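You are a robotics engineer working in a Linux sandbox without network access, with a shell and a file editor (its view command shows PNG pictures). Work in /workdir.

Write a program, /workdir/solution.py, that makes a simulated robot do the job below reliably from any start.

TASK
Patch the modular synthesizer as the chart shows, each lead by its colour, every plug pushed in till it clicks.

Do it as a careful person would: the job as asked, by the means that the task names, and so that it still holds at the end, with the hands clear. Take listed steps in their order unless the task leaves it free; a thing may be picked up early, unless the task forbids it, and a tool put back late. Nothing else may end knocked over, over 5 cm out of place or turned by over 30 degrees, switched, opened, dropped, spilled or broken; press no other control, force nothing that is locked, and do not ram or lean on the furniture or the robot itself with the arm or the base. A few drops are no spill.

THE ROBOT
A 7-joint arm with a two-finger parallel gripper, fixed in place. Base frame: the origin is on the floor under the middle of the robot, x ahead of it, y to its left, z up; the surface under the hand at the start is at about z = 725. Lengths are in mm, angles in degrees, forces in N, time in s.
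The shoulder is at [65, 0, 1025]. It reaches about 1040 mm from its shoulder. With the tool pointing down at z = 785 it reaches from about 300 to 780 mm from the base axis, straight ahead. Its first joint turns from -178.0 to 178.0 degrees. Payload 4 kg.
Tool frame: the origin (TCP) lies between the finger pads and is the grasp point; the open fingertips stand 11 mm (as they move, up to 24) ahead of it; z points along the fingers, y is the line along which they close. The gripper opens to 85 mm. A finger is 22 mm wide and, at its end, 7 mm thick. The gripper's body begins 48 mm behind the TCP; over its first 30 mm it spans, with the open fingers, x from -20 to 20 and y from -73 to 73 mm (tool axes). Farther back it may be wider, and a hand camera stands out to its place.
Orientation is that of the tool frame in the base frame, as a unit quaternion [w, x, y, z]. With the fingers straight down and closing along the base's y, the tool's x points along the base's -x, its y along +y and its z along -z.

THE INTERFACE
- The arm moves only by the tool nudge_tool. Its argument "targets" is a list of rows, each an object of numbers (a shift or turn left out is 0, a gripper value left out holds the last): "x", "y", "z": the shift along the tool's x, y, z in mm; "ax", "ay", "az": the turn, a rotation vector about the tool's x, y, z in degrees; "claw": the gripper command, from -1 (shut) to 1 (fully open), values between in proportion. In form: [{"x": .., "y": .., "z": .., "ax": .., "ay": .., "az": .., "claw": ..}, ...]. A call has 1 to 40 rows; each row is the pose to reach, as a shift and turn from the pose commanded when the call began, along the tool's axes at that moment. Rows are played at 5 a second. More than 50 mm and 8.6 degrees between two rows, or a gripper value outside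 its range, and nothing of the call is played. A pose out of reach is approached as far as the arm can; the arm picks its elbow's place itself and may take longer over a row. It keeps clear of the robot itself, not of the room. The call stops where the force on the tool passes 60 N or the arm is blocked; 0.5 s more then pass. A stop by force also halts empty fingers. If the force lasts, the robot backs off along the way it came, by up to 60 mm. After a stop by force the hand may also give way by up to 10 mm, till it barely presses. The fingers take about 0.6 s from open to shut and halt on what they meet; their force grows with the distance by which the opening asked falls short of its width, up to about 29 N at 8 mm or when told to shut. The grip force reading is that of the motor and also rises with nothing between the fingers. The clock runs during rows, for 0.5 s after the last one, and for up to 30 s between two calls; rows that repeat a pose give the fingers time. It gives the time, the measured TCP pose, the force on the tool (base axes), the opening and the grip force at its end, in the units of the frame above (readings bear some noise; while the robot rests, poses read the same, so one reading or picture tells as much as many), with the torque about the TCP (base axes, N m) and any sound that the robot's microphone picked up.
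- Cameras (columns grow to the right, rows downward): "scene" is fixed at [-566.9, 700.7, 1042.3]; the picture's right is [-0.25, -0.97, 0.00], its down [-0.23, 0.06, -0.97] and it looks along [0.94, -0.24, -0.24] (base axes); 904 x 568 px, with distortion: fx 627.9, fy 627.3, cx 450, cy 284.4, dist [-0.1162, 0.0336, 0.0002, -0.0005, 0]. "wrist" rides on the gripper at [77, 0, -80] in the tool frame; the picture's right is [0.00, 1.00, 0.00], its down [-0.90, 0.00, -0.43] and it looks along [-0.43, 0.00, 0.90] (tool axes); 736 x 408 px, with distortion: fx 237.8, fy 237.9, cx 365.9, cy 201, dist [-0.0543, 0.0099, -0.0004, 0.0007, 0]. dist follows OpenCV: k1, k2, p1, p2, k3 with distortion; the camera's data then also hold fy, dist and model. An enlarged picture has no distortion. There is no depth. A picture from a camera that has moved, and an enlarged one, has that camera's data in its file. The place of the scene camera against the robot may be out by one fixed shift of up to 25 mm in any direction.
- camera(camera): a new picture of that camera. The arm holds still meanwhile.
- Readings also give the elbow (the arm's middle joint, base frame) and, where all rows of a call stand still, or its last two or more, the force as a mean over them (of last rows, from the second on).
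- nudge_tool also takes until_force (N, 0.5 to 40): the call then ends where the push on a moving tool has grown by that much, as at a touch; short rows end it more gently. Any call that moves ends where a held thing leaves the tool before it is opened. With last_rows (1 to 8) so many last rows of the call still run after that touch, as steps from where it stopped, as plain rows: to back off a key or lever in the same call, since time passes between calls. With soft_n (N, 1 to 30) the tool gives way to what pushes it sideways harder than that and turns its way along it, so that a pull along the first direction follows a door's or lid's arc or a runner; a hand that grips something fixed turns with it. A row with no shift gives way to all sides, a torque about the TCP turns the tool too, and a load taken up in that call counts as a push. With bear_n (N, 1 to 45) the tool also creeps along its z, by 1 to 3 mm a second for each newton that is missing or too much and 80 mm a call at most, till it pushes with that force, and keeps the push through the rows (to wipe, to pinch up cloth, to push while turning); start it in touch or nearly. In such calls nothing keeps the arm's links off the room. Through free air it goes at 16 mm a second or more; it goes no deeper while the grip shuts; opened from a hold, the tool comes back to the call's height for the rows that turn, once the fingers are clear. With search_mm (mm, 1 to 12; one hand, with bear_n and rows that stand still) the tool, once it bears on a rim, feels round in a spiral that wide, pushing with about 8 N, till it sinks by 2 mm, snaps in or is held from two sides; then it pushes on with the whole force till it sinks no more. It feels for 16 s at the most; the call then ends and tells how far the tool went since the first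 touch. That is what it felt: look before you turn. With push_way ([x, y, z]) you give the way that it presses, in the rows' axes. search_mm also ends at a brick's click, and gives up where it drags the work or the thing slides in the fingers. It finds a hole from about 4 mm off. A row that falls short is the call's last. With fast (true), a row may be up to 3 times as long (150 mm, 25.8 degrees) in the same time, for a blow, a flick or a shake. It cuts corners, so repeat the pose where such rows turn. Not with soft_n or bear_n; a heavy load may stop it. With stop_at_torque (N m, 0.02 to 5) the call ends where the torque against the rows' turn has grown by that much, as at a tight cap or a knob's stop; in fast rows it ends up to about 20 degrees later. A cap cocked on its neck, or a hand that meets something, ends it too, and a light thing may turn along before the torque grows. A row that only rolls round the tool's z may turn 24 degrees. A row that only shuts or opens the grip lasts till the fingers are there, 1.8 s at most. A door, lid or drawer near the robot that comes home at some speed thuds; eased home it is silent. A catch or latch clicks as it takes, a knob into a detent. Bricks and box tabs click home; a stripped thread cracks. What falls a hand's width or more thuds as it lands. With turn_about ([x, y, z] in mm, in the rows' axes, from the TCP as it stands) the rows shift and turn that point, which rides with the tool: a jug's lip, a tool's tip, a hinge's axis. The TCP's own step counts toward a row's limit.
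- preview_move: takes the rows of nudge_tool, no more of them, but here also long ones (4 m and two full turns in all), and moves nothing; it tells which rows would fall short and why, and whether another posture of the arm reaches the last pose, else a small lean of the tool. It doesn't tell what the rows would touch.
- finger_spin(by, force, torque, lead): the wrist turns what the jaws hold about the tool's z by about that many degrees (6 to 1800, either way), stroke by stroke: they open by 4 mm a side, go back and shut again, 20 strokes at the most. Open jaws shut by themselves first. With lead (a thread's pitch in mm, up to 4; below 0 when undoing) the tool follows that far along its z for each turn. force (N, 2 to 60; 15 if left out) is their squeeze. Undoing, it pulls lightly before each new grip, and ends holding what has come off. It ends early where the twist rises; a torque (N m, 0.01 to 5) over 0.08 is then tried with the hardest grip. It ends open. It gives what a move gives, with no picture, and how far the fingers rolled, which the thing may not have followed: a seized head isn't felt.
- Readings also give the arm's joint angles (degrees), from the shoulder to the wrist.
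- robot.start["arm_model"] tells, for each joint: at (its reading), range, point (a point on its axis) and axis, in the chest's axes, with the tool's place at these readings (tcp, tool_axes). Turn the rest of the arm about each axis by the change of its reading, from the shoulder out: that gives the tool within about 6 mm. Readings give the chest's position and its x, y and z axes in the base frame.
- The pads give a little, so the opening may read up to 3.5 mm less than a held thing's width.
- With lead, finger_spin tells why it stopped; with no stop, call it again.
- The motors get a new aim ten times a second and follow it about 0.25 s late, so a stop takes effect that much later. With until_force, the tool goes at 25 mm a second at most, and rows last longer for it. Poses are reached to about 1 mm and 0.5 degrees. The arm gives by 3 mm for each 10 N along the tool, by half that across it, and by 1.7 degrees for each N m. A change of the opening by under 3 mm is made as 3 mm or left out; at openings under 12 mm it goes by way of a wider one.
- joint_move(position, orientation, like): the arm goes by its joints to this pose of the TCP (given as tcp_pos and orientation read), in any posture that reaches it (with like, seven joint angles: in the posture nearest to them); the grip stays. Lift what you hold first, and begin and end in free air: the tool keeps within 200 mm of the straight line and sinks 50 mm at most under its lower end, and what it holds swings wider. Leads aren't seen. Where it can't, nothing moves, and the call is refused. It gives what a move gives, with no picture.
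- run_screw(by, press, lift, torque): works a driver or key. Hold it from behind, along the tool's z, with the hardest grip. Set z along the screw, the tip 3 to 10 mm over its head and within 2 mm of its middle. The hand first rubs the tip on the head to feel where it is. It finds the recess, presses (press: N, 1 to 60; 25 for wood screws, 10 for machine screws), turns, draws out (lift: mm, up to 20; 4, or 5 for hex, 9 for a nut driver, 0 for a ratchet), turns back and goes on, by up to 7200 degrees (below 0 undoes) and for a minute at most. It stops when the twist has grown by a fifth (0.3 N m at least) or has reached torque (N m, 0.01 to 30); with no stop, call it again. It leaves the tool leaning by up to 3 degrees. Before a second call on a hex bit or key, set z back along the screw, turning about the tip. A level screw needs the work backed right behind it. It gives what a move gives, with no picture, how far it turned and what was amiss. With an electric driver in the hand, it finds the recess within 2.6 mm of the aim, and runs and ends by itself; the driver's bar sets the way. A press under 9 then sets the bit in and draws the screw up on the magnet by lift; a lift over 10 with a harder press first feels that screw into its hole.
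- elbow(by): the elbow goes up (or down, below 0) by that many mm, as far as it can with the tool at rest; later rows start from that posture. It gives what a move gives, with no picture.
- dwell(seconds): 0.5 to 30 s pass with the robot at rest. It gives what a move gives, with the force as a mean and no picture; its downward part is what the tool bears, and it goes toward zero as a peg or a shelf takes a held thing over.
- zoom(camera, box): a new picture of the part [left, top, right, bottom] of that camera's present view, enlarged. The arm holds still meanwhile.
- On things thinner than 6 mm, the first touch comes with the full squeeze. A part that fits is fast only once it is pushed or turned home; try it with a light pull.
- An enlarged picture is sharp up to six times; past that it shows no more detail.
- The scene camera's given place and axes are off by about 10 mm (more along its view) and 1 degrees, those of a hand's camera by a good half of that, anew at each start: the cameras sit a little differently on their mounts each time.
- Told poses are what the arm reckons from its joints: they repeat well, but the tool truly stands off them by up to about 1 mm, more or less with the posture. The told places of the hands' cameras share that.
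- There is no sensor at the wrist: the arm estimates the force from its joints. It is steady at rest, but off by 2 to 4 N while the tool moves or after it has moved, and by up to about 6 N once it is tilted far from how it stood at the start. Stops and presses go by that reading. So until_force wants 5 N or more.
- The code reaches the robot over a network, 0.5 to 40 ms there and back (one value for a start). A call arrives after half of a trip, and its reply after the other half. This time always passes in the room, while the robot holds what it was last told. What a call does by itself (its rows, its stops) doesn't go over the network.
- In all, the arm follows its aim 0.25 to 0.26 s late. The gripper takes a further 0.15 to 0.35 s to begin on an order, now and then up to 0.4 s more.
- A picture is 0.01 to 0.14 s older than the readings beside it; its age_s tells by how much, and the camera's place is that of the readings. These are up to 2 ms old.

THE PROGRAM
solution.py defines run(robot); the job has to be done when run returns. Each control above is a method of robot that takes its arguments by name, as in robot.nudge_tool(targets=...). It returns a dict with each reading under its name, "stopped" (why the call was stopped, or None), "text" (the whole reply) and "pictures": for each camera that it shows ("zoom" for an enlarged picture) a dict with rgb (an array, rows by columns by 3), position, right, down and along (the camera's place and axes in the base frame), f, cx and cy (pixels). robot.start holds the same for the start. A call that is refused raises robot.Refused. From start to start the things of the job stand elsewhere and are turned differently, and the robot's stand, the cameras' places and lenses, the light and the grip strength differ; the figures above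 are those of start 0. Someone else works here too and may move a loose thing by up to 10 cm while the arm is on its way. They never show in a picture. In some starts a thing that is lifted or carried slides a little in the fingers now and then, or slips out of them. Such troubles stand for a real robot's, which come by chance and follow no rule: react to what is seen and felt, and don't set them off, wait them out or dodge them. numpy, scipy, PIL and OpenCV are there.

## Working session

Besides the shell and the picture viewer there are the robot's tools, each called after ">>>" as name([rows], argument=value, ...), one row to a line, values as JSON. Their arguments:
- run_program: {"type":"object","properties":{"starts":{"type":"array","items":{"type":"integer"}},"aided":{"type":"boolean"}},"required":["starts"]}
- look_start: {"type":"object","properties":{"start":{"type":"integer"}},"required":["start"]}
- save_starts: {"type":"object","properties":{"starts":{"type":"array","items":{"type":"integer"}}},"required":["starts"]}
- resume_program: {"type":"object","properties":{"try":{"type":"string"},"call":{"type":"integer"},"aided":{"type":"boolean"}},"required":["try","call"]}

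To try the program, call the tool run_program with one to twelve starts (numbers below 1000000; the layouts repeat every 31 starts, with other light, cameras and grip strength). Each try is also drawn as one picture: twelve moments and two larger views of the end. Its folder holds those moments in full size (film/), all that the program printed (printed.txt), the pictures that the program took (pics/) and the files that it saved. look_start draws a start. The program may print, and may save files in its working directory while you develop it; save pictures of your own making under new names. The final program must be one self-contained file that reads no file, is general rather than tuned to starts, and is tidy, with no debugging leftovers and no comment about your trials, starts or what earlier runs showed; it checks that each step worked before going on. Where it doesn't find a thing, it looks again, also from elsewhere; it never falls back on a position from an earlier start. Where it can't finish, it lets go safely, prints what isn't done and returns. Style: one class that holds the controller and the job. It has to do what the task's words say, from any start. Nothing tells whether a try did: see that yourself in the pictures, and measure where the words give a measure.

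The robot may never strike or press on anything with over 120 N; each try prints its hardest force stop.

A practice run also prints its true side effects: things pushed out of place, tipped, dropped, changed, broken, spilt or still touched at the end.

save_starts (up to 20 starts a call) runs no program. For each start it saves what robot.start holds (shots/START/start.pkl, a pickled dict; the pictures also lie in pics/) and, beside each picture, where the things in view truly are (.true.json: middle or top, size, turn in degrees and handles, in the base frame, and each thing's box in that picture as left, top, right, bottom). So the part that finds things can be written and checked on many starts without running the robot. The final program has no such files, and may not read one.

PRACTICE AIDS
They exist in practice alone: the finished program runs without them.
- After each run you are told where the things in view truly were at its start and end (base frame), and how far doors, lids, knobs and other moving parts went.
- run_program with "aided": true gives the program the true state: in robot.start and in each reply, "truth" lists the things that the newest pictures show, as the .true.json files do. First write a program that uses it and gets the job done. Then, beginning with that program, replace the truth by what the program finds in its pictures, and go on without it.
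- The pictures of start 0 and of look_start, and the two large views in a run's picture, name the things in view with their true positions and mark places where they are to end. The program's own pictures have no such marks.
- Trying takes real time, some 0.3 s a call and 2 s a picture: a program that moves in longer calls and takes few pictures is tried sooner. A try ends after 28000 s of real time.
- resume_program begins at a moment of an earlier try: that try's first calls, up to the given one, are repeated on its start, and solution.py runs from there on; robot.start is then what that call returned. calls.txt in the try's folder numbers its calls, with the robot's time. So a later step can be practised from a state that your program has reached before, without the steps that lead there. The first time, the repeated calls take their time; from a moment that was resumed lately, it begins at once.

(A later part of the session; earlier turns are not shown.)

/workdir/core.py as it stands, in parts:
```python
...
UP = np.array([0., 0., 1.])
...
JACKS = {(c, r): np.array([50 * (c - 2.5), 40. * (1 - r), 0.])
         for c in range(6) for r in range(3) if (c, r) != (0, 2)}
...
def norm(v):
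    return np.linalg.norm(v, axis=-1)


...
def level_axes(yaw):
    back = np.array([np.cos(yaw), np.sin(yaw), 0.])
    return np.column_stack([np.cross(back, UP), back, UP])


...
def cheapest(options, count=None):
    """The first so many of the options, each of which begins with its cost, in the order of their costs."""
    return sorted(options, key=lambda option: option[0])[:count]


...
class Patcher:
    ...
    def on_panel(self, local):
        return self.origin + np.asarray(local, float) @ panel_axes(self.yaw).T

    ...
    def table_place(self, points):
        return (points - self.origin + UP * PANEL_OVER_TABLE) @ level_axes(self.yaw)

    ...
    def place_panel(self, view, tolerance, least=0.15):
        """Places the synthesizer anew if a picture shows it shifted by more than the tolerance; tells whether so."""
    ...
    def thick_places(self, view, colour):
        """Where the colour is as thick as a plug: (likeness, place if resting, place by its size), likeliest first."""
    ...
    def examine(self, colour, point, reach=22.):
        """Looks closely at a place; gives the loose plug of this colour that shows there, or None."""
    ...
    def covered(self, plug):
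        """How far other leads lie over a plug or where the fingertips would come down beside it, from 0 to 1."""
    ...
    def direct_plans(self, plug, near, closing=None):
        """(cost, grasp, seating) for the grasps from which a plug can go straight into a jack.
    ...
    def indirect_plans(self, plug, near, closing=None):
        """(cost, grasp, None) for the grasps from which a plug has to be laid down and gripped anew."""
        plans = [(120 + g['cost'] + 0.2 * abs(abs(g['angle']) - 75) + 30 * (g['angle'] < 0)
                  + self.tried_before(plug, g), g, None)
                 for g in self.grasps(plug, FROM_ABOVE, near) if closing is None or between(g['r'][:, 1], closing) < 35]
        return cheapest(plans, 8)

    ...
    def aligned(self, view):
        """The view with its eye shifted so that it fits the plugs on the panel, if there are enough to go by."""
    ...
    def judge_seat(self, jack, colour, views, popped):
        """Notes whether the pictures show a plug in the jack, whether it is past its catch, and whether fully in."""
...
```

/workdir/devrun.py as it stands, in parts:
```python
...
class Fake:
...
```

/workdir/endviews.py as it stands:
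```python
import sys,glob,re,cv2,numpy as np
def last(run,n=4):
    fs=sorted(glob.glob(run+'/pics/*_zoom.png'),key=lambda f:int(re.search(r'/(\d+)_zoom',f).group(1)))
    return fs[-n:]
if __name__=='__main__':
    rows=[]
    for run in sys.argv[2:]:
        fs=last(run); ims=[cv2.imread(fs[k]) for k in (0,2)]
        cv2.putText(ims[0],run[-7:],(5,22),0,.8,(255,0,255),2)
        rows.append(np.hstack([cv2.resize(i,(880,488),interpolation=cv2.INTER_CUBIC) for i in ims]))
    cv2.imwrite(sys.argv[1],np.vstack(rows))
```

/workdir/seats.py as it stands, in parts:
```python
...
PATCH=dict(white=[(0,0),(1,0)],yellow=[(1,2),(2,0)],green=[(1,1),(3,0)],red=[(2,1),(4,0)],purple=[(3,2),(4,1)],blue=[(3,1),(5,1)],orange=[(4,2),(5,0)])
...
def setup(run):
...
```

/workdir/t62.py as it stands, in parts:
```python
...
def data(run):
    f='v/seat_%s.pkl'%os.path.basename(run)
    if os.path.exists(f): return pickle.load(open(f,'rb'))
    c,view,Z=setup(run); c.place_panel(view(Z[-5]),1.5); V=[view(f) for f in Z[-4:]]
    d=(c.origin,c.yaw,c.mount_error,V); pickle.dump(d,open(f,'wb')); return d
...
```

```bash
cd /workdir; grep -n "def examine" -A28 core.py; grep -n "def thick_places" -A32 core.py; cat > t70.py <<'P'
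from t62 import *
run='runs/028_start85'
c,view,Z=setup(run); c.place_panel(view(Z[-5]),1.5); c.plugged={j:col for col,js in PATCH.items() for j in js}; c.plugged.pop((0,0))
c.note=lambda *w: print('   ',*[fmt(x) for x in w])
true=np.array([534,223,774.])
print('true',fmt(c.table_place(true)))
for f in Z[-5:]:
    v=view(f); P=c.thick_places(v,'white')[:5]
    print(f[-13:],[(round(float(p[0]),2),int(norm(p[1]-true))) for p in P])
    for p in P:
        if norm(p[1]-true)<25:
            c.close_up=lambda *a,v=v: v
            g=c.examine('white',p[1]); print('  ->',g and (g['match'],g['flat'],fmt(g['middle']-true),fmt(g['way']@level_axes(c.yaw))))
            if g: plug=g
            break
q=np.array([10,30,0,90,0,60,0.]); c.tether=c.on_panel(JACKS[1,0]+35*UP); c.overview=view(Z[-5])
print('direct',[round(p[0]) for p in cheapest(c.direct_plans(plug,q),5)],'indirect',[(round(p[0]),p[1]['angle']) for p in cheapest(c.indirect_plans(plug,q),5)],'covered',c.covered(plug))
P
python t70.py
```

```text
1281:    def examine(self, colour, point, reach=22.):
1282-        """Looks closely at a place; gives the loose plug of this colour that shows there, or None."""
1283-        view = self.close_up(point, 53 + reach)
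1284-        sight = unit(point - view['eye'])
1285-        places = [place for place in self.thick_places(view, colour)
1286-                  if norm(np.cross(place[1] - view['eye'], sight)) < reach]
1287-        for _, resting, by_size in places[:2] or [(0, point, point - 12 * sight)]:
1288-            middle, way, (match,) = self.search_plug([view], colour, np.array([resting, by_size]))
1289-            lying = self.laid_flat(view, colour, middle, way)
1290-            flat = lying[2] > max(match - 0.03, 0.68) and self.support(lying[0]) > 4
1291-            if flat:
1292-                middle, way, match = lying
1293-            self.show('examine_' + colour, view, [(match, middle, way)])
1294-            if match > (0.5 if places else 0.58) and not self.in_a_jack(middle, way):
1295-                return dict(colour=colour, middle=middle, way=way, match=match, flat=flat, views=[view])
1296-        return None
1297-
1298-    def in_a_jack(self, middle, way):
1299-        """Whether a plug seen at this place is one of those that stand in the panel."""
1300-        return way @ self.normal() < -0.7 and any(norm(self.on_panel(JACKS[jack] + 15 * UP) - middle) < 14
1301-                                                  for jack in self.plugged)
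1302-
1303-    def survey(self):
1304-        """Takes a wide picture and notes where loose plugs seem to be."""
1305-        self.overview = self.picture()
1306-        self.has_shifted(self.overview)
1307-        for colour in self.patch:
1308-            new = [place[:2] for place in self.thick_places(self.overview, colour)]
1309-            old = [(0.9 * like, place) for like, place in self.loose.get(colour, [])
1241:    def thick_places(self, view, colour):
1242-        """Where the colour is as thick as a plug: (likeness, place if resting, place by its size), likeliest first."""
1243-        thick = cv2.distanceTransform(np.uint8(self.tint(view, colour) > 0.5) * self.hand_mask(view), cv2.DIST_L2, 5)
1244-        thick = cv2.GaussianBlur(thick, (0, 0), 0.4 + view['f'] / 600)
1245-        scale = view['f'] / max(self.table_place(view['eye'])[2], 80)
1246-        j, i = np.nonzero((thick == cv2.dilate(thick, disc(int(8 * scale) | 1))) & (thick > 1.5))
1247-        if not len(i):
1248-            return []
1249-        order = np.argsort(-thick[j, i])[:400]
1250-        sight, size = rays(view, np.column_stack([i, j])[order]), thick[j, i][order] / view['f']
1251-        depth = np.full(len(sight), 40.)
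1252-        for _ in range(25):
1253-            points = view['eye'] + depth[:, None] * sight
1254-            depth += np.minimum(self.support(points - 6 * UP), self.chart_distance(points) - 2) / norm(sight)
1255-        u, v, w = self.table_place(points).T
1256-        likely = (size * depth > 3.3) & (size * depth < 12) & (np.abs(u) < 440) & (np.abs(v) < 330)
1257-        likely &= self.chart_distance(points) > 3
1258-        for jack in (jack for jack, c in self.plugged.items() if c == colour):
1259-            likely &= norm(np.cross(self.on_panel(JACKS[jack] + 12 * UP) - view['eye'], unit(sight))) > 12
1260-        tilt, around = (a.ravel() for a in np.meshgrid([0, -0.7, 0.7], np.arange(24) * np.pi / 12))
1261-        ways = np.tile(direction(np.pi / 2 - tilt, around), (3, 1))
1262-        slides = np.repeat([-5, 0, 5], len(tilt))[:, None] * ways
1263-        doubt = 0.1 * (v < -230) + 0.1 * ((np.abs(np.abs(u) - 158) < 12) & (np.abs(v - 18) < 88) & (w > 12))
1264-        places = []
1265-        for k in np.nonzero(likely)[0][:80]:
1266-            match = self.plug_match(view, colour, points[k] + slides, ways, 2.)
1267-            places.append((match.max() - doubt[k], points[k] + slides[match.argmax()],
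1268-                           view['eye'] + sight[k] * min(depth[k], 6 / size[k])))
1269-        places.sort(key=lambda place: -place[0])
1270-        return [a for k, a in enumerate(places) if a[0] > 0.28 and all(norm(a[1] - b[1]) > 18 for b in places[:k])]
1271-
1272-    def laid_flat(self, view, colour, middle, way):
1273-        """The plug as it would lie flat on the table along the same lines of sight, and how well that fits."""
true [-114.6 -38.8 49.2]
2037_zoom.png [(0.46, 8), (0.42, 172), (0.39, 163), (0.33, 187), (0.33, 107)]
  -> (np.float64(0.5636160055976676), np.False_, '[2.7 -0.8 3.3]', '[0.08 -0.99 0.14]')
2040_zoom.png [(0.53, 6), (0.34, 164), (0.32, 197), (0.31, 147)]
  -> (np.float64(0.6687272835974516), np.False_, '[2.5 0.8 -1.9]', '[-0.11 -0.93 -0.34]')
2043_zoom.png [(0.52, 254), (0.48, 245), (0.46, 106), (0.44, 173), (0.44, 245)]
2048_zoom.png [(0.53, 5), (0.5, 172), (0.48, 111), (0.48, 133), (0.43, 165)]
  -> None
2061_zoom.png [(0.45, 128), (0.41, 123), (0.39, 28), (0.39, 92), (0.39, 129)]
direct [] indirect [(164, 120), (171, 120), (172, 120), (173, 105), (176, 105)] covered 0.0
```

```bash
cd /workdir; cp core.py core_v13.py; python build.py /workdir/final_v13.py; cp final_v13.py solution.py; python -c "import solution"; diff final_v12.py final_v13.py; grep -n "#" solution.py | grep -v "# ----"
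```

```text
UNDEFINED in swings {'product'}
UNDEFINED in aligned {'product'}
UNDEFINED in judge_seat {'product'}
UNDEFINED in run {'error'}
undefined attrs set() unused set()
lines 2241 long 0
779,780c779,783
<     def find_rings(self, view, reach, jacks=JACKS, least=0.6):
<         """Where the printed rings round the jacks lie in the picture: {jack: (column, row)}."""
---
>     def find_rings(self, view, reach, jacks=JACKS, least=0.6, bare=False):
>         """Where the printed rings round the jacks lie in the picture: {jack: (column, row)}.
> 
>         With bare, only those count whose bright nut shows as well, so that no plug is in them.
>         """
785c788
<         mask = ((radius > 4.7) & (radius < 7.9)).astype(np.float32)
---
>         mask = ((radius > (2.4 if bare else 4.7)) & (radius < 7.9)).astype(np.float32)
2127,2129c2130,2131
<         if shows > 0.38:
<             self.plugged[jack] = colour
<         elif shows < (0.19 if suspect else 0.12):
---
>         bare = any(self.find_rings(view, 2.5, [jack], 0.74, bare=True) for view in views)
>         if bare or shows < (0.19 if suspect else 0.12) + 0.07 * (colour == 'white'):
2130a2133,2134
>         elif shows > 0.38:
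>             self.plugged[jack] = colour
11:# The arm: its joints' axes when it stands upright, and the elbow's swings that plans allow.
14:# The mast beside the arm: the top of its post, and the underside of its head.
17:# The synthesizer. Its axes: u to the right, v to the back, and up (on the panel: out of the panel).
25:# Where the panel is measured from: toward u and v for each unit up, the hand's turn, and the distance.
29:# The chart draws the same jacks on a board that leans behind the synthesizer.
34:# A plug, measured from the middle of its barrel toward its tip. Rims are (place, radius).
49:# What it costs to take a plug at these angles from behind: the steeper, the lower the hand leans over the panel.
51:# Angles of grasps that only serve to lay a plug down anew; below 0 the hand camera is on the cable's side.
53:# Openings of the fingers.
55:# A cable's length, how far a plug is carried from its plugged twin, and how high no plugged cable hangs on the hand.
57:# The robot's time after which no new attempt is begun.
59:# Words in the robot's replies that tell of a mishap.
```

>>> run_program(starts=[93,94,95,96,97,98,99,100,102,104,106,116])

```text
start 93: the program ran to its end; ended at 1641 s after 1063 calls; force stops 0; side effects: none; picture: runs/029_start93/film.png
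truly, at the start (base frame, mm): patch lead middle [-40.0, 581.0, 728.0]; patch plug middle [54.0, 517.0, 731.0], turned 174.0 degrees; patch plug middle [70.0, 552.0, 731.0], turned -129.0 degrees; patch lead middle [136.0, 780.0, 728.0]; patch plug middle [180.0, 676.0, 731.0], turned 51.0 degrees; patch plug middle [212.0, 696.0, 731.0], turned 85.0 degrees; patch lead middle [288.0, 158.0, 728.0]; patch plug middle [221.0, 249.0, 731.0], turned 176.0 degrees; patch plug middle [255.0, 266.0, 731.0], turned -177.0 degrees; patch lead middle [-111.0, 497.0, 724.0]; patch plug middle [-5.0, 458.0, 731.0], turned -100.0 degrees; patch plug middle [1.0, 495.0, 731.0], turned -100.0 degrees; patch lead middle [527.0, 227.0, 728.0]; patch plug middle [462.0, 320.0, 731.0], turned 58.0 degrees; patch plug middle [496.0, 336.0, 731.0], turned 50.0 degrees; patch lead middle [54.0, 694.0, 728.0]
truly, at the end (base frame, mm): patch lead middle [169.0, 451.0, 797.0]; patch plug middle [191.0, 518.0, 804.0], turned 43.0 degrees; patch plug middle [228.0, 484.0, 804.0], turned 78.0 degrees; patch lead middle [216.0, 367.0, 841.0]; patch plug middle [177.0, 428.0, 777.0], turned 21.0 degrees; patch plug middle [265.0, 450.0, 805.0], turned 48.0 degrees; patch lead middle [238.0, 374.0, 795.0]; patch plug middle [203.0, 456.0, 790.0], turned -12.0 degrees; patch plug middle [302.0, 416.0, 804.0], turned -139.0 degrees; patch lead middle [311.0, 448.0, 832.0]; patch plug middle [239.0, 422.0, 791.0], turned 155.0 degrees; patch plug middle [339.0, 383.0, 804.0], turned -1.0 degrees; patch lead middle [260.0, 301.0, 786.0]; patch plug middle [313.0, 355.0, 790.0], turned -36.0 degrees; patch plug middle [251.0, 361.0, 777.0], turned 138.0 degrees; patch lead middle [329.0,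 397.0, 828.0]
All 14 plugs are in.

start 94: the program ran to its end; ended at 1830 s after 1259 calls; force stops 0; side effects: none; picture: runs/029_start94/film.png
truly, at the start (base frame, mm): patch lead middle [543.0, 415.0, 729.0]; patch plug middle [472.0, 321.0, 731.0], turned 149.0 degrees; patch plug middle [507.0, 315.0, 731.0], turned 145.0 degrees; patch lead middle [638.0, 436.0, 728.0]; patch plug middle [660.0, 325.0, 731.0], turned 43.0 degrees; patch plug middle [695.0, 339.0, 731.0], turned 83.0 degrees; patch lead middle [533.0, -215.0, 728.0]; patch plug middle [518.0, -103.0, 731.0], turned 146.0 degrees; patch plug middle [556.0, -104.0, 731.0], turned 154.0 degrees; patch lead middle [401.0, 299.0, 728.0]; patch plug middle [429.0, 190.0, 731.0], turned 179.0 degrees; patch plug middle [464.0, 205.0, 731.0], turned -170.0 degrees; patch lead middle [596.0, -228.0, 728.0]; patch plug middle [619.0, -117.0, 731.0], turned 11.0 degrees; patch plug middle [654.0, -131.0, 731.0], turned 3.0 degrees; patch lead middle [562.0, 449.0, 729.0]
truly, at the end (base frame, mm): patch lead middle [550.0, 184.0, 800.0]; patch plug middle [614.0, 227.0, 804.0], turned 7.0 degrees; patch plug middle [612.0, 177.0, 807.0], turned 152.0 degrees; patch lead middle [511.0, 110.0, 846.0]; patch plug middle [613.0, 127.0, 804.0], turned -3.0 degrees; patch plug middle [538.0, 177.0, 777.0], turned 67.0 degrees; patch lead middle [644.0, 142.0, 824.0]; patch plug middle [613.0, 77.0, 804.0], turned 92.0 degrees; patch plug middle [576.0, 176.0, 790.0], turned -76.0 degrees; patch lead middle [603.0, 122.0, 815.0]; patch plug middle [576.0, 127.0, 790.0], turned 137.0 degrees; patch plug middle [613.0, 27.0, 804.0], turned -14.0 degrees; patch lead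 middle [502.0, 3.0, 826.0]; patch plug middle [576.0, 27.0, 790.0], turned -78.0 degrees; patch plug middle [538.0, 77.0, 777.0], turned -78.0 degrees; patch lead middle [494.0, 30.0, 830.0]
All 14 plugs are in.

start 95: the program ran to its end; ended at 2453 s after 1641 calls; force stops 0; side effects: none; picture: runs/029_start95/film.png
truly, at the start (base frame, mm): patch lead middle [370.0, 327.0, 728.0]; patch plug middle [341.0, 218.0, 731.0], turned 90.0 degrees; patch plug middle [379.0, 214.0, 731.0], turned 159.0 degrees; patch lead middle [602.0, 381.0, 728.0]; patch plug middle [553.0, 279.0, 731.0], turned 2.0 degrees; patch plug middle [590.0, 269.0, 731.0], turned 36.0 degrees; patch lead middle [423.0, -327.0, 728.0]; patch plug middle [410.0, -215.0, 731.0], turned 147.0 degrees; patch plug middle [448.0, -217.0, 731.0], turned 153.0 degrees; patch lead middle [306.0, 245.0, 728.0]; patch plug middle [264.0, 140.0, 731.0], turned 143.0 degrees; patch plug middle [301.0, 132.0, 731.0], turned 154.0 degrees; patch lead middle [511.0, -323.0, 728.0]; patch lead middle [447.0, 338.0, 728.0]; patch plug middle [442.0, 225.0, 731.0], turned 29.0 degrees; patch plug middle [480.0, 230.0, 731.0], turned 29.0 degrees
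truly, at the end (base frame, mm): patch lead middle [395.0, 113.0, 806.0]; patch plug middle [454.0, 78.0, 804.0], turned -111.0 degrees; patch plug middle [456.0, 128.0, 804.0], turned -8.0 degrees; patch lead middle [368.0, 20.0, 795.0]; patch plug middle [452.0, 28.0, 804.0], turned -11.0 degrees; patch plug middle [379.0, 81.0, 777.0], turned 158.0 degrees; patch lead middle [376.0, 22.0, 800.0]; patch plug middle [416.0, 79.0, 790.0], turned 49.0 degrees; patch plug middle [450.0, -22.0, 804.0], turned -176.0 degrees; patch lead middle [390.0, 10.0, 791.0]; patch plug middle [415.0, 29.0, 790.0], turned 59.0 degrees; patch plug middle [448.0, -72.0, 804.0], turned -77.0 degrees; patch lead middle [335.0, -51.0, 781.0]; patch plug middle [375.0, -20.0, 777.0], turned -80.0 degrees; patch plug middle [411.0, -71.0, 790.0], turned 166.0 degrees; patch lead middle [454.0, -69.0, 825.0]
At 385 s the fingers lost a lead.
At 848 s something fell.
At 848 s a plug came out of its jack.
At 2088 s the fingers lost a lead.
All 14 plugs are in.

start 96: the program ran to its end; ended at 2722 s after 1820 calls; force stops 0; side effects: none; picture: runs/029_start96/film.png
truly, at the start (base frame, mm): patch lead middle [54.0, 652.0, 728.0]; patch plug middle [123.0, 562.0, 731.0], turned 101.0 degrees; patch plug middle [149.0, 589.0, 731.0], turned -149.0 degrees; patch lead middle [166.0, 743.0, 729.0]; patch plug middle [252.0, 674.0, 731.0], turned -99.0 degrees; patch plug middle [272.0, 699.0, 731.0], turned 63.0 degrees; patch lead middle [448.0, 220.0, 728.0]; patch plug middle [336.0, 242.0, 731.0], turned -134.0 degrees; patch plug middle [352.0, 277.0, 731.0], turned -132.0 degrees; patch lead middle [98.0, 521.0, 728.0]; patch plug middle [115.0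, 412.0, 731.0], turned 175.0 degrees; patch plug middle [152.0, 420.0, 731.0], turned -177.0 degrees; patch lead middle [644.0, 249.0, 728.0]; patch plug middle [558.0, 322.0, 731.0], turned 72.0 degrees; patch plug middle [587.0, 347.0, 731.0], turned 64.0 degrees; patch lead middle [144.0, 688.0, 729.0]
truly, at the end (base frame, mm): patch lead middle [305.0, 499.0, 835.0]; patch plug middle [262.0, 526.0, 804.0], turned 69.0 degrees; patch plug middle [305.0, 500.0, 804.0], turned -52.0 degrees; patch lead middle [269.0, 447.0, 799.0]; patch plug middle [347.0, 473.0, 804.0], turned 94.0 degrees; patch plug middle [264.0, 436.0, 777.0], turned -178.0 degrees; patch lead middle [348.0, 407.0, 816.0]; patch plug middle [389.0, 446.0, 804.0], turned -40.0 degrees; patch plug middle [284.0, 468.0, 790.0], turned -85.0 degrees; patch lead middle [399.0, 462.0, 821.0]; patch plug middle [431.0, 419.0, 804.0], turned -175.0 degrees; patch plug middle [326.0, 441.0, 790.0], turned -70.0 degrees; patch lead middle [372.0, 311.0, 803.0]; patch plug middle [411.0, 387.0, 790.0], turned -146.0 degrees; patch plug middle [348.0, 382.0, 777.0], turned -62.0 degrees; patch lead middle [405.0, 444.0, 830.0]
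At 1354 s a plug came out of its jack.
All 14 plugs are in.

start 97: the program ran to its end; ended at 1776 s after 1169 calls; force stops 0; side effects: none; picture: runs/029_start97/film.png
truly, at the start (base frame, mm): patch lead middle [52.0, 494.0, 728.0]; patch plug middle [71.0, 383.0, 731.0], turned 124.0 degrees; patch plug middle [107.0, 395.0, 731.0], turned -170.0 degrees; patch lead middle [166.0, 709.0, 728.0]; patch plug middle [230.0, 616.0, 731.0], turned 61.0 degrees; patch plug middle [257.0, 642.0, 731.0], turned 122.0 degrees; patch lead middle [548.0, 57.0, 728.0]; patch plug middle [492.0, 155.0, 731.0], turned 170.0 degrees; patch plug middle [527.0, 169.0, 731.0], turned 176.0 degrees; patch lead middle [69.0, 402.0, 730.0]; patch plug middle [159.0, 333.0, 731.0], turned -142.0 degrees; patch plug middle [172.0, 369.0, 731.0], turned 159.0 degrees; patch lead middle [662.0, 194.0, 728.0]; patch plug middle [562.0, 248.0, 731.0], turned 85.0 degrees; patch plug middle [585.0, 278.0, 731.0], turned 76.0 degrees; patch lead middle [126.0, 644.0, 728.0]
truly, at the end (base frame, mm): patch lead middle [340.0, 417.0, 834.0]; patch plug middle [294.0, 484.0, 804.0], turned 34.0 degrees; patch plug middle [328.0, 447.0, 804.0], turned 86.0 degrees; patch lead middle [315.0, 330.0, 820.0]; patch plug middle [273.0, 396.0, 777.0], turned -43.0 degrees; patch plug middle [362.0, 411.0, 804.0], turned 33.0 degrees; patch lead middle [319.0, 343.0, 801.0]; patch plug middle [396.0, 374.0, 804.0], turned -134.0 degrees; patch plug middle [300.0, 422.0, 790.0], turned -39.0 degrees; patch lead middle [403.0, 401.0, 829.0]; patch plug middle [430.0, 338.0, 804.0], turned 21.0 degrees; patch plug middle [334.0, 385.0, 791.0], turned -2.0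 degrees; patch lead middle [331.0, 253.0, 820.0]; patch plug middle [403.0, 312.0, 790.0], turned -113.0 degrees; patch plug middle [341.0, 323.0, 777.0], turned -14.0 degrees; patch lead middle [431.0, 354.0, 843.0]
All 14 plugs are in.

start 98: the program ran to its end; ended at 1282 s after 900 calls; force stops 0; side effects: none; picture: runs/029_start98/film.png
truly, at the start (base frame, mm): patch lead middle [507.0, 365.0, 728.0]; patch plug middle [532.0, 255.0, 731.0], turned 131.0 degrees; patch plug middle [567.0, 270.0, 731.0], turned -172.0 degrees; patch lead middle [724.0, 339.0, 728.0]; patch plug middle [698.0, 229.0, 731.0], turned 14.0 degrees; patch plug middle [736.0, 226.0, 731.0], turned 48.0 degrees; patch lead middle [621.0, -341.0, 730.0]; patch plug middle [546.0, -251.0, 731.0], turned -148.0 degrees; patch plug middle [579.0, -240.0, 731.0], turned -150.0 degrees; patch lead middle [415.0, 336.0, 728.0]; patch plug middle [433.0, 224.0, 731.0], turned 175.0 degrees; patch plug middle [469.0, 236.0, 731.0], turned -175.0 degrees; patch lead middle [687.0, -351.0, 729.0]; patch plug middle [657.0, -245.0, 731.0], turned -148.0 degrees; patch plug middle [693.0, -235.0, 731.0], turned 148.0 degrees; patch lead middle [609.0, 351.0, 728.0]
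truly, at the end (base frame, mm): patch lead middle [569.0, 122.0, 791.0]; patch plug middle [636.0, 134.0, 804.0], turned -11.0 degrees; patch plug middle [633.0, 84.0, 804.0], turned 40.0 degrees; patch lead middle [529.0, 33.0, 861.0]; patch plug middle [629.0, 34.0, 804.0], turned -43.0 degrees; patch plug middle [558.0, 90.0, 777.0], turned 58.0 degrees; patch lead middle [555.0, -1.0, 823.0]; patch plug middle [595.0, 87.0, 791.0], turned -63.0 degrees; patch plug middle [625.0, -16.0, 804.0], turned -164.0 degrees; patch lead middle [638.0, -23.0, 827.0]; patch plug middle [621.0, -65.0, 804.0], turned -46.0 degrees; patch plug middle [591.0, 37.0, 790.0], turned -63.0 degrees; patch lead middle [562.0, -2.0, 827.0]; patch plug middle [584.0, -63.0, 790.0], turned -109.0 degrees; patch plug middle [550.0, -10.0, 777.0], turned -165.0 degrees; patch lead middle [538.0, -40.0, 782.0]
All 14 plugs are in.

start 99: the program ran to its end; ended at 1703 s after 1099 calls; force stops 0; side effects: none; picture: runs/029_start99/film.png
truly, at the start (base frame, mm): patch lead middle [197.0, 607.0, 730.0]; patch plug middle [234.0, 499.0, 731.0], turned 26.0 degrees; patch plug middle [265.0, 518.0, 731.0], turned 31.0 degrees; patch lead middle [244.0, 698.0, 728.0]; patch plug middle [341.0, 640.0, 731.0], turned 91.0 degrees; patch plug middle [355.0, 675.0, 731.0], turned 133.0 degrees; patch lead middle [619.0, 93.0, 729.0]; patch plug middle [583.0, 201.0, 731.0], turned -172.0 degrees; patch plug middle [621.0, 206.0, 731.0], turned -172.0 degrees; patch lead middle [135.0, 524.0, 728.0]; patch plug middle [189.0, 425.0, 731.0], turned -167.0 degrees; patch plug middle [219.0, 448.0, 731.0], turned -156.0 degrees; patch lead middle [720.0, 175.0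, 728.0]; patch plug middle [646.0, 261.0, 731.0], turned 63.0 degrees; patch plug middle [678.0, 280.0, 731.0], turned 55.0 degrees; patch lead middle [196.0, 637.0, 730.0]
truly, at the end (base frame, mm): patch lead middle [336.0, 512.0, 793.0]; patch plug middle [372.0, 502.0, 804.0], turned -146.0 degrees; patch plug middle [407.0, 467.0, 804.0], turned -177.0 degrees; patch lead middle [386.0, 350.0, 810.0]; patch plug middle [443.0, 432.0, 804.0], turned 41.0 degrees; patch plug middle [355.0, 413.0, 777.0], turned 105.0 degrees; patch lead middle [404.0, 448.0, 810.0]; patch plug middle [381.0, 440.0, 790.0], turned -55.0 degrees; patch plug middle [479.0, 397.0, 804.0], turned 55.0 degrees; patch lead middle [491.0, 406.0, 827.0]; patch plug middle [514.0, 362.0, 804.0], turned 7.0 degrees; patch plug middle [417.0, 405.0, 790.0], turned -17.0 degrees; patch lead middle [415.0, 301.0, 783.0]; patch plug middle [426.0, 343.0, 777.0], turned 146.0 degrees; patch plug middle [488.0, 335.0, 790.0], turned -113.0 degrees; patch lead middle [443.0, 293.0, 782.0]
At 970 s something fell.
All 14 plugs are in.

start 100: the program ran to its end; ended at 1754 s after 1216 calls; force stops 0; side effects: none; picture: runs/029_start100/film.png
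truly, at the start (base frame, mm): patch lead middle [26.0, 578.0, 728.0]; patch plug middle [135.0, 548.0, 731.0], turned -166.0 degrees; patch plug middle [139.0, 586.0, 731.0], turned -111.0 degrees; patch lead middle [170.0, 740.0, 729.0]; patch plug middle [264.0, 685.0, 731.0], turned -107.0 degrees; patch plug middle [283.0, 712.0, 731.0], turned -112.0 degrees; patch lead middle [371.0, 151.0, 728.0]; patch plug middle [300.0, 239.0, 731.0], turned 166.0 degrees; patch plug middle [333.0, 258.0, 731.0], turned 172.0 degrees; patch lead middle [80.0, 439.0, 728.0]; patch plug middle [155.0, 354.0, 731.0], turned -154.0 degrees; patch plug middle [179.0, 383.0, 731.0], turned -143.0 degrees; patch lead middle [649.0, 227.0, 728.0]; patch plug middle [565.0, 302.0, 731.0], turned 71.0 degrees; patch plug middle [594.0, 326.0, 731.0], turned 63.0 degrees; patch lead middle [130.0, 743.0, 728.0]
truly, at the end (base frame, mm): patch lead middle [222.0, 452.0, 813.0]; patch plug middle [291.0, 489.0, 804.0], turned -57.0 degrees; patch plug middle [253.0, 522.0, 804.0], turned 41.0 degrees; patch lead middle [297.0, 370.0, 810.0]; patch plug middle [329.0, 457.0, 804.0], turned 42.0 degrees; patch plug middle [242.0, 432.0, 777.0], turned 130.0 degrees; patch lead middle [283.0, 400.0, 788.0]; patch plug middle [266.0, 461.0, 790.0], turned 20.0 degrees; patch plug middle [367.0, 424.0, 804.0], turned -129.0 degrees; patch lead middle [337.0, 359.0, 794.0]; patch plug middle [304.0, 428.0, 790.0], turned -18.0 degrees; patch plug middle [405.0, 391.0, 804.0], turned 48.0 degrees; patch lead middle [323.0, 313.0, 778.0]; patch plug middle [380.0, 363.0, 790.0], turned -133.0 degrees; patch plug middle [318.0, 367.0, 777.0], turned -162.0 degrees; patch lead middle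 [323.0, 329.0, 793.0]
All 14 plugs are in.

start 102: the program ran to its end; ended at 1324 s after 886 calls; force stops 0; side effects: none; picture: runs/029_start102/film.png
truly, at the start (base frame, mm): patch lead middle [105.0, 529.0, 728.0]; patch plug middle [169.0, 435.0, 735.0], turned -97.0 degrees; patch plug middle [202.0, 467.0, 731.0], turned -143.0 degrees; patch lead middle [240.0, 665.0, 728.0]; patch plug middle [326.0, 592.0, 731.0], turned 78.0 degrees; patch plug middle [346.0, 624.0, 731.0], turned 111.0 degrees; patch lead middle [453.0, 128.0, 728.0]; patch plug middle [339.0, 115.0, 731.0], turned -118.0 degrees; patch plug middle [344.0, 152.0, 731.0], turned -115.0 degrees; patch lead middle [156.0, 399.0, 728.0]; patch plug middle [182.0, 287.0, 731.0], turned 162.0 degrees; patch plug middle [215.0, 305.0, 731.0], turned -169.0 degrees; patch lead middle [659.0, 139.0, 728.0]; patch plug middle [570.0, 208.0, 731.0], turned 75.0 degrees; patch plug middle [598.0, 234.0, 731.0], turned 67.0 degrees; patch lead middle [138.0, 592.0, 728.0]
truly, at the end (base frame, mm): patch lead middle [269.0, 365.0, 803.0]; patch plug middle [339.0, 395.0, 804.0], turned -34.0 degrees; patch plug middle [301.0, 428.0, 804.0], turned 33.0 degrees; patch lead middle [315.0, 271.0, 836.0]; patch plug middle [376.0, 361.0, 804.0], turned 58.0 degrees; patch plug middle [289.0, 338.0, 777.0], turned 84.0 degrees; patch lead middle [326.0, 327.0, 802.0]; patch plug middle [413.0, 328.0, 804.0], turned -45.0 degrees; patch plug middle [314.0, 366.0, 790.0], turned -83.0 degrees; patch lead middle [416.0, 356.0, 838.0]; patch plug middle [451.0, 295.0, 804.0], turned -43.0 degrees; patch plug middle [351.0, 333.0, 790.0], turned -105.0 degrees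; patch lead middle [381.0, 193.0, 831.0]; patch plug middle [425.0, 267.0, 790.0], turned -70.0 degrees; patch plug middle [363.0, 272.0, 777.0], turned -25.0 degrees; patch lead middle [438.0, 306.0, 828.0]
All 14 plugs are in.

start 104: the program ran to its end; ended at 2246 s after 1434 calls; force stops 0; side effects: none; picture: runs/029_start104/film.png
truly, at the start (base frame, mm): patch lead middle [576.0, 398.0, 728.0]; patch plug middle [548.0, 288.0, 731.0], turned 104.0 degrees; patch plug middle [586.0, 285.0, 731.0], turned 161.0 degrees; patch lead middle [771.0, 407.0, 728.0]; patch plug middle [753.0, 295.0, 731.0], turned 19.0 degrees; patch plug middle [791.0, 296.0, 731.0], turned 52.0 degrees; patch lead middle [630.0, -271.0, 728.0]; patch plug middle [597.0, -162.0, 731.0], turned 157.0 degrees; patch plug middle [635.0, -158.0, 731.0], turned 163.0 degrees; patch lead middle [484.0, 289.0, 728.0]; patch plug middle [478.0, 176.0, 731.0], turned 162.0 degrees; patch plug middle [516.0, 180.0, 731.0], turned 173.0 degrees; patch lead middle [740.0, -294.0, 728.0]; patch plug middle [728.0, -181.0, 731.0], turned 29.0 degrees; patch plug middle [766.0, -183.0, 731.0], turned 20.0 degrees; patch lead middle [673.0, 434.0, 728.0]
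truly, at the end (base frame, mm): patch lead middle [596.0, 140.0, 812.0]; patch plug middle [668.0, 138.0, 804.0], turned -93.0 degrees; patch plug middle [661.0, 187.0, 804.0], turned 6.0 degrees; patch lead middle [590.0, 49.0, 804.0]; patch plug middle [676.0, 88.0, 804.0], turned 3.0 degrees; patch plug middle [594.0, 126.0, 777.0], turned 89.0 degrees; patch lead middle [625.0, 123.0, 807.0]; patch plug middle [631.0, 132.0, 790.0], turned 107.0 degrees; patch plug middle [684.0, 39.0, 804.0], turned 178.0 degrees; patch lead middle [601.0, 36.0, 789.0]; patch plug middle [692.0, -11.0, 804.0], turned -45.0 degrees; patch plug middle [638.0, 82.0, 792.0], turned -34.0 degrees; patch lead middle [568.0, -10.0, 787.0]; patch plug middle [655.0, -16.0, 790.0], turned 128.0 degrees; patch plug middle [610.0, 27.0, 777.0], turned -45.0 degrees; patch lead middle [700.0, -3.0, 854.0]
At 751 s the fingers lost a lead.
All 14 plugs are in.

start 106: the program ran to its end; ended at 1492 s after 1040 calls; force stops 0; side effects: none; picture: runs/029_start106/film.png
truly, at the start (base frame, mm): patch lead middle [298.0, 396.0, 728.0]; patch plug middle [323.0, 286.0, 731.0], turned -166.0 degrees; patch plug middle [358.0, 300.0, 731.0], turned -161.0 degrees; patch lead middle [616.0, 493.0, 728.0]; patch plug middle [646.0, 382.0, 731.0], turned 35.0 degrees; patch plug middle [673.0, 398.0, 731.0], turned 31.0 degrees; patch lead middle [475.0, -211.0, 728.0]; patch plug middle [455.0, -100.0, 731.0], turned 151.0 degrees; patch plug middle [493.0, -99.0, 731.0], turned 157.0 degrees; patch lead middle [362.0, 481.0, 728.0]; patch plug middle [356.0, 368.0, 731.0], turned 162.0 degrees; patch plug middle [393.0, 372.0, 731.0], turned 173.0 degrees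; patch lead middle [574.0, -194.0, 728.0]; patch plug middle [531.0, -89.0, 731.0], turned 45.0 degrees; patch plug middle [568.0, -80.0, 731.0], turned 37.0 degrees; patch lead middle [510.0, 493.0, 729.0]
truly, at the end (base frame, mm): patch lead middle [429.0, 296.0, 806.0]; patch plug middle [492.0, 239.0, 804.0], turned -120.0 degrees; patch plug middle [490.0, 289.0, 804.0], turned -14.0 degrees; patch lead middle [394.0, 175.0, 864.0]; patch plug middle [493.0, 189.0, 804.0], turned -3.0 degrees; patch plug middle [417.0, 236.0, 777.0], turned 66.0 degrees; patch lead middle [414.0, 165.0, 805.0]; patch plug middle [495.0, 139.0, 804.0], turned 171.0 degrees; patch plug middle [454.0, 237.0, 790.0], turned -92.0 degrees; patch lead middle [431.0, 110.0, 789.0]; patch plug middle [497.0, 89.0, 804.0], turned -46.0 degrees; patch plug middle [456.0, 187.0, 790.0], turned -23.0 degrees; patch lead middle [472.0, 153.0, 852.0]; patch plug middle [459.0, 88.0, 790.0], turned 54.0 degrees; patch plug middle [420.0, 136.0, 777.0], turned -51.0 degrees; patch lead middle [403.0, 90.0, 787.0]
All 14 plugs are in.

start 116: the program ran to its end; ended at 1972 s after 1456 calls; force stops 0; side effects: none; picture: runs/029_start116/film.png
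truly, at the start (base frame, mm): patch lead middle [579.0, 443.0, 729.0]; patch plug middle [542.0, 332.0, 731.0], turned 164.0 degrees; patch plug middle [577.0, 334.0, 731.0], turned -144.0 degrees; patch lead middle [796.0, 424.0, 728.0]; patch plug middle [753.0, 319.0, 731.0], turned 6.0 degrees; patch plug middle [790.0, 311.0, 731.0], turned 39.0 degrees; patch lead middle [552.0, -246.0, 729.0]; patch plug middle [549.0, -132.0, 731.0], turned -5.0 degrees; patch plug middle [586.0, -138.0, 731.0], turned 170.0 degrees; patch lead middle [472.0, 434.0, 728.0]; patch plug middle [453.0, 322.0, 731.0], turned 155.0 degrees; patch plug middle [491.0, 322.0, 731.0], turned 166.0 degrees; patch lead middle [677.0, -215.0, 728.0]; patch plug middle [644.0, -107.0, 731.0], turned 40.0 degrees; patch plug middle [681.0, -102.0, 731.0], turned 32.0 degrees; patch lead middle [629.0, 439.0, 729.0]
truly, at the end (base frame, mm): patch lead middle [562.0, 185.0, 803.0]; patch plug middle [626.0, 236.0, 804.0], turned -17.0 degrees; patch plug middle [622.0, 186.0, 804.0], turned 56.0 degrees; patch lead middle [519.0, 122.0, 840.0]; patch plug middle [619.0, 137.0, 804.0], turned -13.0 degrees; patch plug middle [547.0, 192.0, 777.0], turned 97.0 degrees; patch lead middle [549.0, 129.0, 807.0]; patch plug middle [615.0, 87.0, 804.0], turned -5.0 degrees; patch plug middle [585.0, 189.0, 790.0], turned -85.0 degrees; patch lead middle [543.0, 77.0, 792.0]; patch plug middle [581.0, 139.0, 790.0], turned -53.0 degrees; patch plug middle [611.0, 37.0, 804.0], turned 29.0 degrees; patch lead middle [498.0, 84.0, 818.0]; patch plug middle [540.0, 92.0, 777.0], turned -64.0 degrees; patch plug middle [574.0, 40.0, 790.0], turned 33.0 degrees; patch lead middle [623.0, 56.0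, 825.0]
All 14 plugs are in.
```

```bash
cd /workdir; python t62.py .5 .4 runs/029_start*; cat > t71.py <<'P'
from t62 import *
for run in sys.argv[1:]:
    c=Patcher(Fake(0)); c.origin,c.yaw,c.mount_error,V=data(run); c.patch=PATCH; c.plugged={j:col for col,js in PATCH.items() for j in js}
    V=[c.aligned(v) for v in V]; R=[]; c.note=lambda *w: R.append(w)
    for col,js in PATCH.items():
        for j in js: c.judge_seat(j,col,V,False)
    S=[w for w in R if w[0]=='seat']
    print(run[5:],len(c.plugged),'least',np.round(sorted(w[3] for w in S)[:2],2),'bare',[w[1] for w in R if w[0]=='bare' and w[2]],[(w[1],w[2][0],round(float(w[4]),1),round(float(w[5]),3),bool(w[6])) for w in S if w[4]>.7],c.proud,c.unclicked)
P
python t71.py runs/029_start*; python endviews.py v/a.jpg runs/029_start94 runs/029_start104 runs/029_start95; tail -60 runs/029_start94/calls.txt | awk '{printf "%s:%s:%s ",$1,$2,substr($4,1,4)}'
```

```text
00 w 0.8  w 0.2  y 0.2  y-0.2  g 0.2  g-0.2  r 0.2  r-0.2  p-0.2  p-0.2  b 0.0  b-0.2  o 0.0  o-0.2  | 0.0 0.9 0.4 0.4
02 w 0.8  w-0.2  y 0.0  y 0.0  g 0.5  g 0.2  r-0.2  r 0.0  p 0.2  p 0.2  b 0.2  b-0.5  o 0.2  o-0.2  | 0.4 0.8 0.4 0.0
04 w 0.2  w-0.2  y 0.2  y-0.2  g 0.0  g-0.2  r 0.5  r-0.2  p-1.5  p-0.2  b-0.2  b-1.0  o 0.5  o-1.2  | 0.6 1.3 0.8 0.6
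06 w 0.2  w 0.0  y 0.0  y 0.0  g 0.0  g-0.2  r 0.0  r-0.2  p-0.5  p-0.2  b 0.2  b-0.5  o 0.0  o 0.0  | 0.0 0.4 0.0 0.2
16 w 0.2  w-0.2  y 0.0  y-0.2  g 0.0  g 0.0  r 0.0  r 0.0  p-0.2  p 0.0  b 0.2  b 0.0  o 0.0  o 0.0  | 0.8 0.9 0.2 0.9
93 w 0.0  w-0.5  y 0.0  y 0.5  g 0.0  g 0.0  r 0.2  r 0.5  p-0.2  p-0.2  b-0.2  b 0.0  o 0.0  o 0.2  | 0.4 0.6 0.2 0.6
94 w 0.0  w 2.5* y-0.2  y-0.5  g-0.2  g 0.0  r-0.5  r-0.5  p-0.2  p-0.2  b-0.2  b-0.5  o-0.2  o 0.0  | 0.5 0.6 0.2 0.5
95 w 0.2  w 0.2  y 0.2  y 0.5  g 0.5  g 0.0  r 0.0  r 0.2  p-0.2  p 0.0  b 0.0  b-0.8  o 0.0  o 0.0  | 0.6 0.8 0.4 0.2
96 w 0.0  w-0.2  y 0.2  y-0.5  g 0.0  g-0.2  r 0.2  r 0.0  p 0.2  p-0.2  b 0.0  b 0.0  o 0.0  o 0.0  | 0.4 0.4 0.5 0.2
97 w 0.5  w 0.2  y 0.2  y-0.2  g 0.2  g-0.2  r 0.0  r-0.2  p-0.5  p-0.2  b 0.0  b-0.5  o-0.5  o-0.8  | 0.4 0.4 0.2 0.2
98 w-0.2  w-0.2  y-0.2  y 0.0  g 0.0  g-0.2  r-0.2  r-0.5  p 0.2  p 0.0  b-0.2  b-0.2  o 0.0  o-0.2  | 0.0 0.2 0.8 0.6
99 w-0.2  w 0.8  y 0.2  y 0.0  g 0.0  g 0.2  r 0.2  r 0.0  p-0.2  p 0.0  b 0.2  b 0.0  o 0.2  o-0.2  | 0.7 1.0 0.6 0.6
029_start100 14 least [0.4  0.42] bare [] [] set() set()
029_start102 14 least [0.52 0.52] bare [] [] set() set()
029_start104 14 least [0.45 0.48] bare [] [((4, 2), 'o', 0.8, 0.007, False)] set() set()
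029_start106 14 least [0.43 0.44] bare [] [] set() set()
029_start116 14 least [0.47 0.49] bare [] [] set() set()
029_start93 14 least [0.42 0.48] bare [] [] set() set()
029_start94 14 least [0.52 0.52] bare [] [((1, 0), 'w', 2.5, 0.157, False)] {(1, 0)} set()
029_start95 14 least [0.48 0.55] bare [] [((1, 2), 'y', 0.8, 0.003, False)] set() set()
029_start96 14 least [0.3  0.47] bare [] [] set() set()
029_start97 14 least [0.48 0.48] bare [] [] set() set()
029_start98 14 least [0.49 0.5 ] bare [] [] set() set()
029_start99 14 least [0.41 0.47] bare [] [] set() set()
1200:1760.7:prev 1201:1762.9:nudg 1202:1762.9:zoom 1203:1763.3:prev 1204:1767.2:nudg 1205:1767.2:prev 1206:1768.5:nudg 1207:1768.5:zoom 1208:1769.0:prev 1209:1770.5:nudg 1210:1770.5:prev 1211:1772.0:nudg 1212:1772.1:prev 1213:1774.0:nudg 1214:1774.0:prev 1215:1776.3:nudg 1216:1776.3:prev 1217:1778.7:nudg 1218:1778.7:zoom 1219:1780.1:prev 1220:1782.6:nudg 1221:1782.6:prev 1222:1784.6:nudg 1223:1785.3:nudg 1224:1788.4:nudg 1225:1789.5:nudg 1226:1791.2:nudg 1227:1792.7:nudg 1228:1793.8:nudg 1229:1794.7:nudg 1230:1796.6:nudg 1231:1796.6:prev 1232:1802.3:nudg 1233:1802.5:prev 1234:1804.4:nudg 1235:1804.4:zoom 1236:1806.1:prev 1237:1807.6:nudg 1238:1807.6:zoom 1239:1808.1:prev 1240:1810.2:nudg 1241:1810.2:zoom 1242:1810.7:prev 1243:1814.6:nudg 1244:1814.6:prev 1245:1815.9:nudg 1246:1815.9:zoom 1247:1816.3:prev 1248:1817.8:nudg 1249:1817.9:prev 1250:1819.4:nudg 1251:1819.5:prev 1252:1821.3:nudg 1253:1821.4:prev 1254:1823.9:nudg 1255:1823.9:prev 1256:1826.0:nudg 1257:1826.0:zoom 1258:1827.4:prev 1259:1829.7:nudg 
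```

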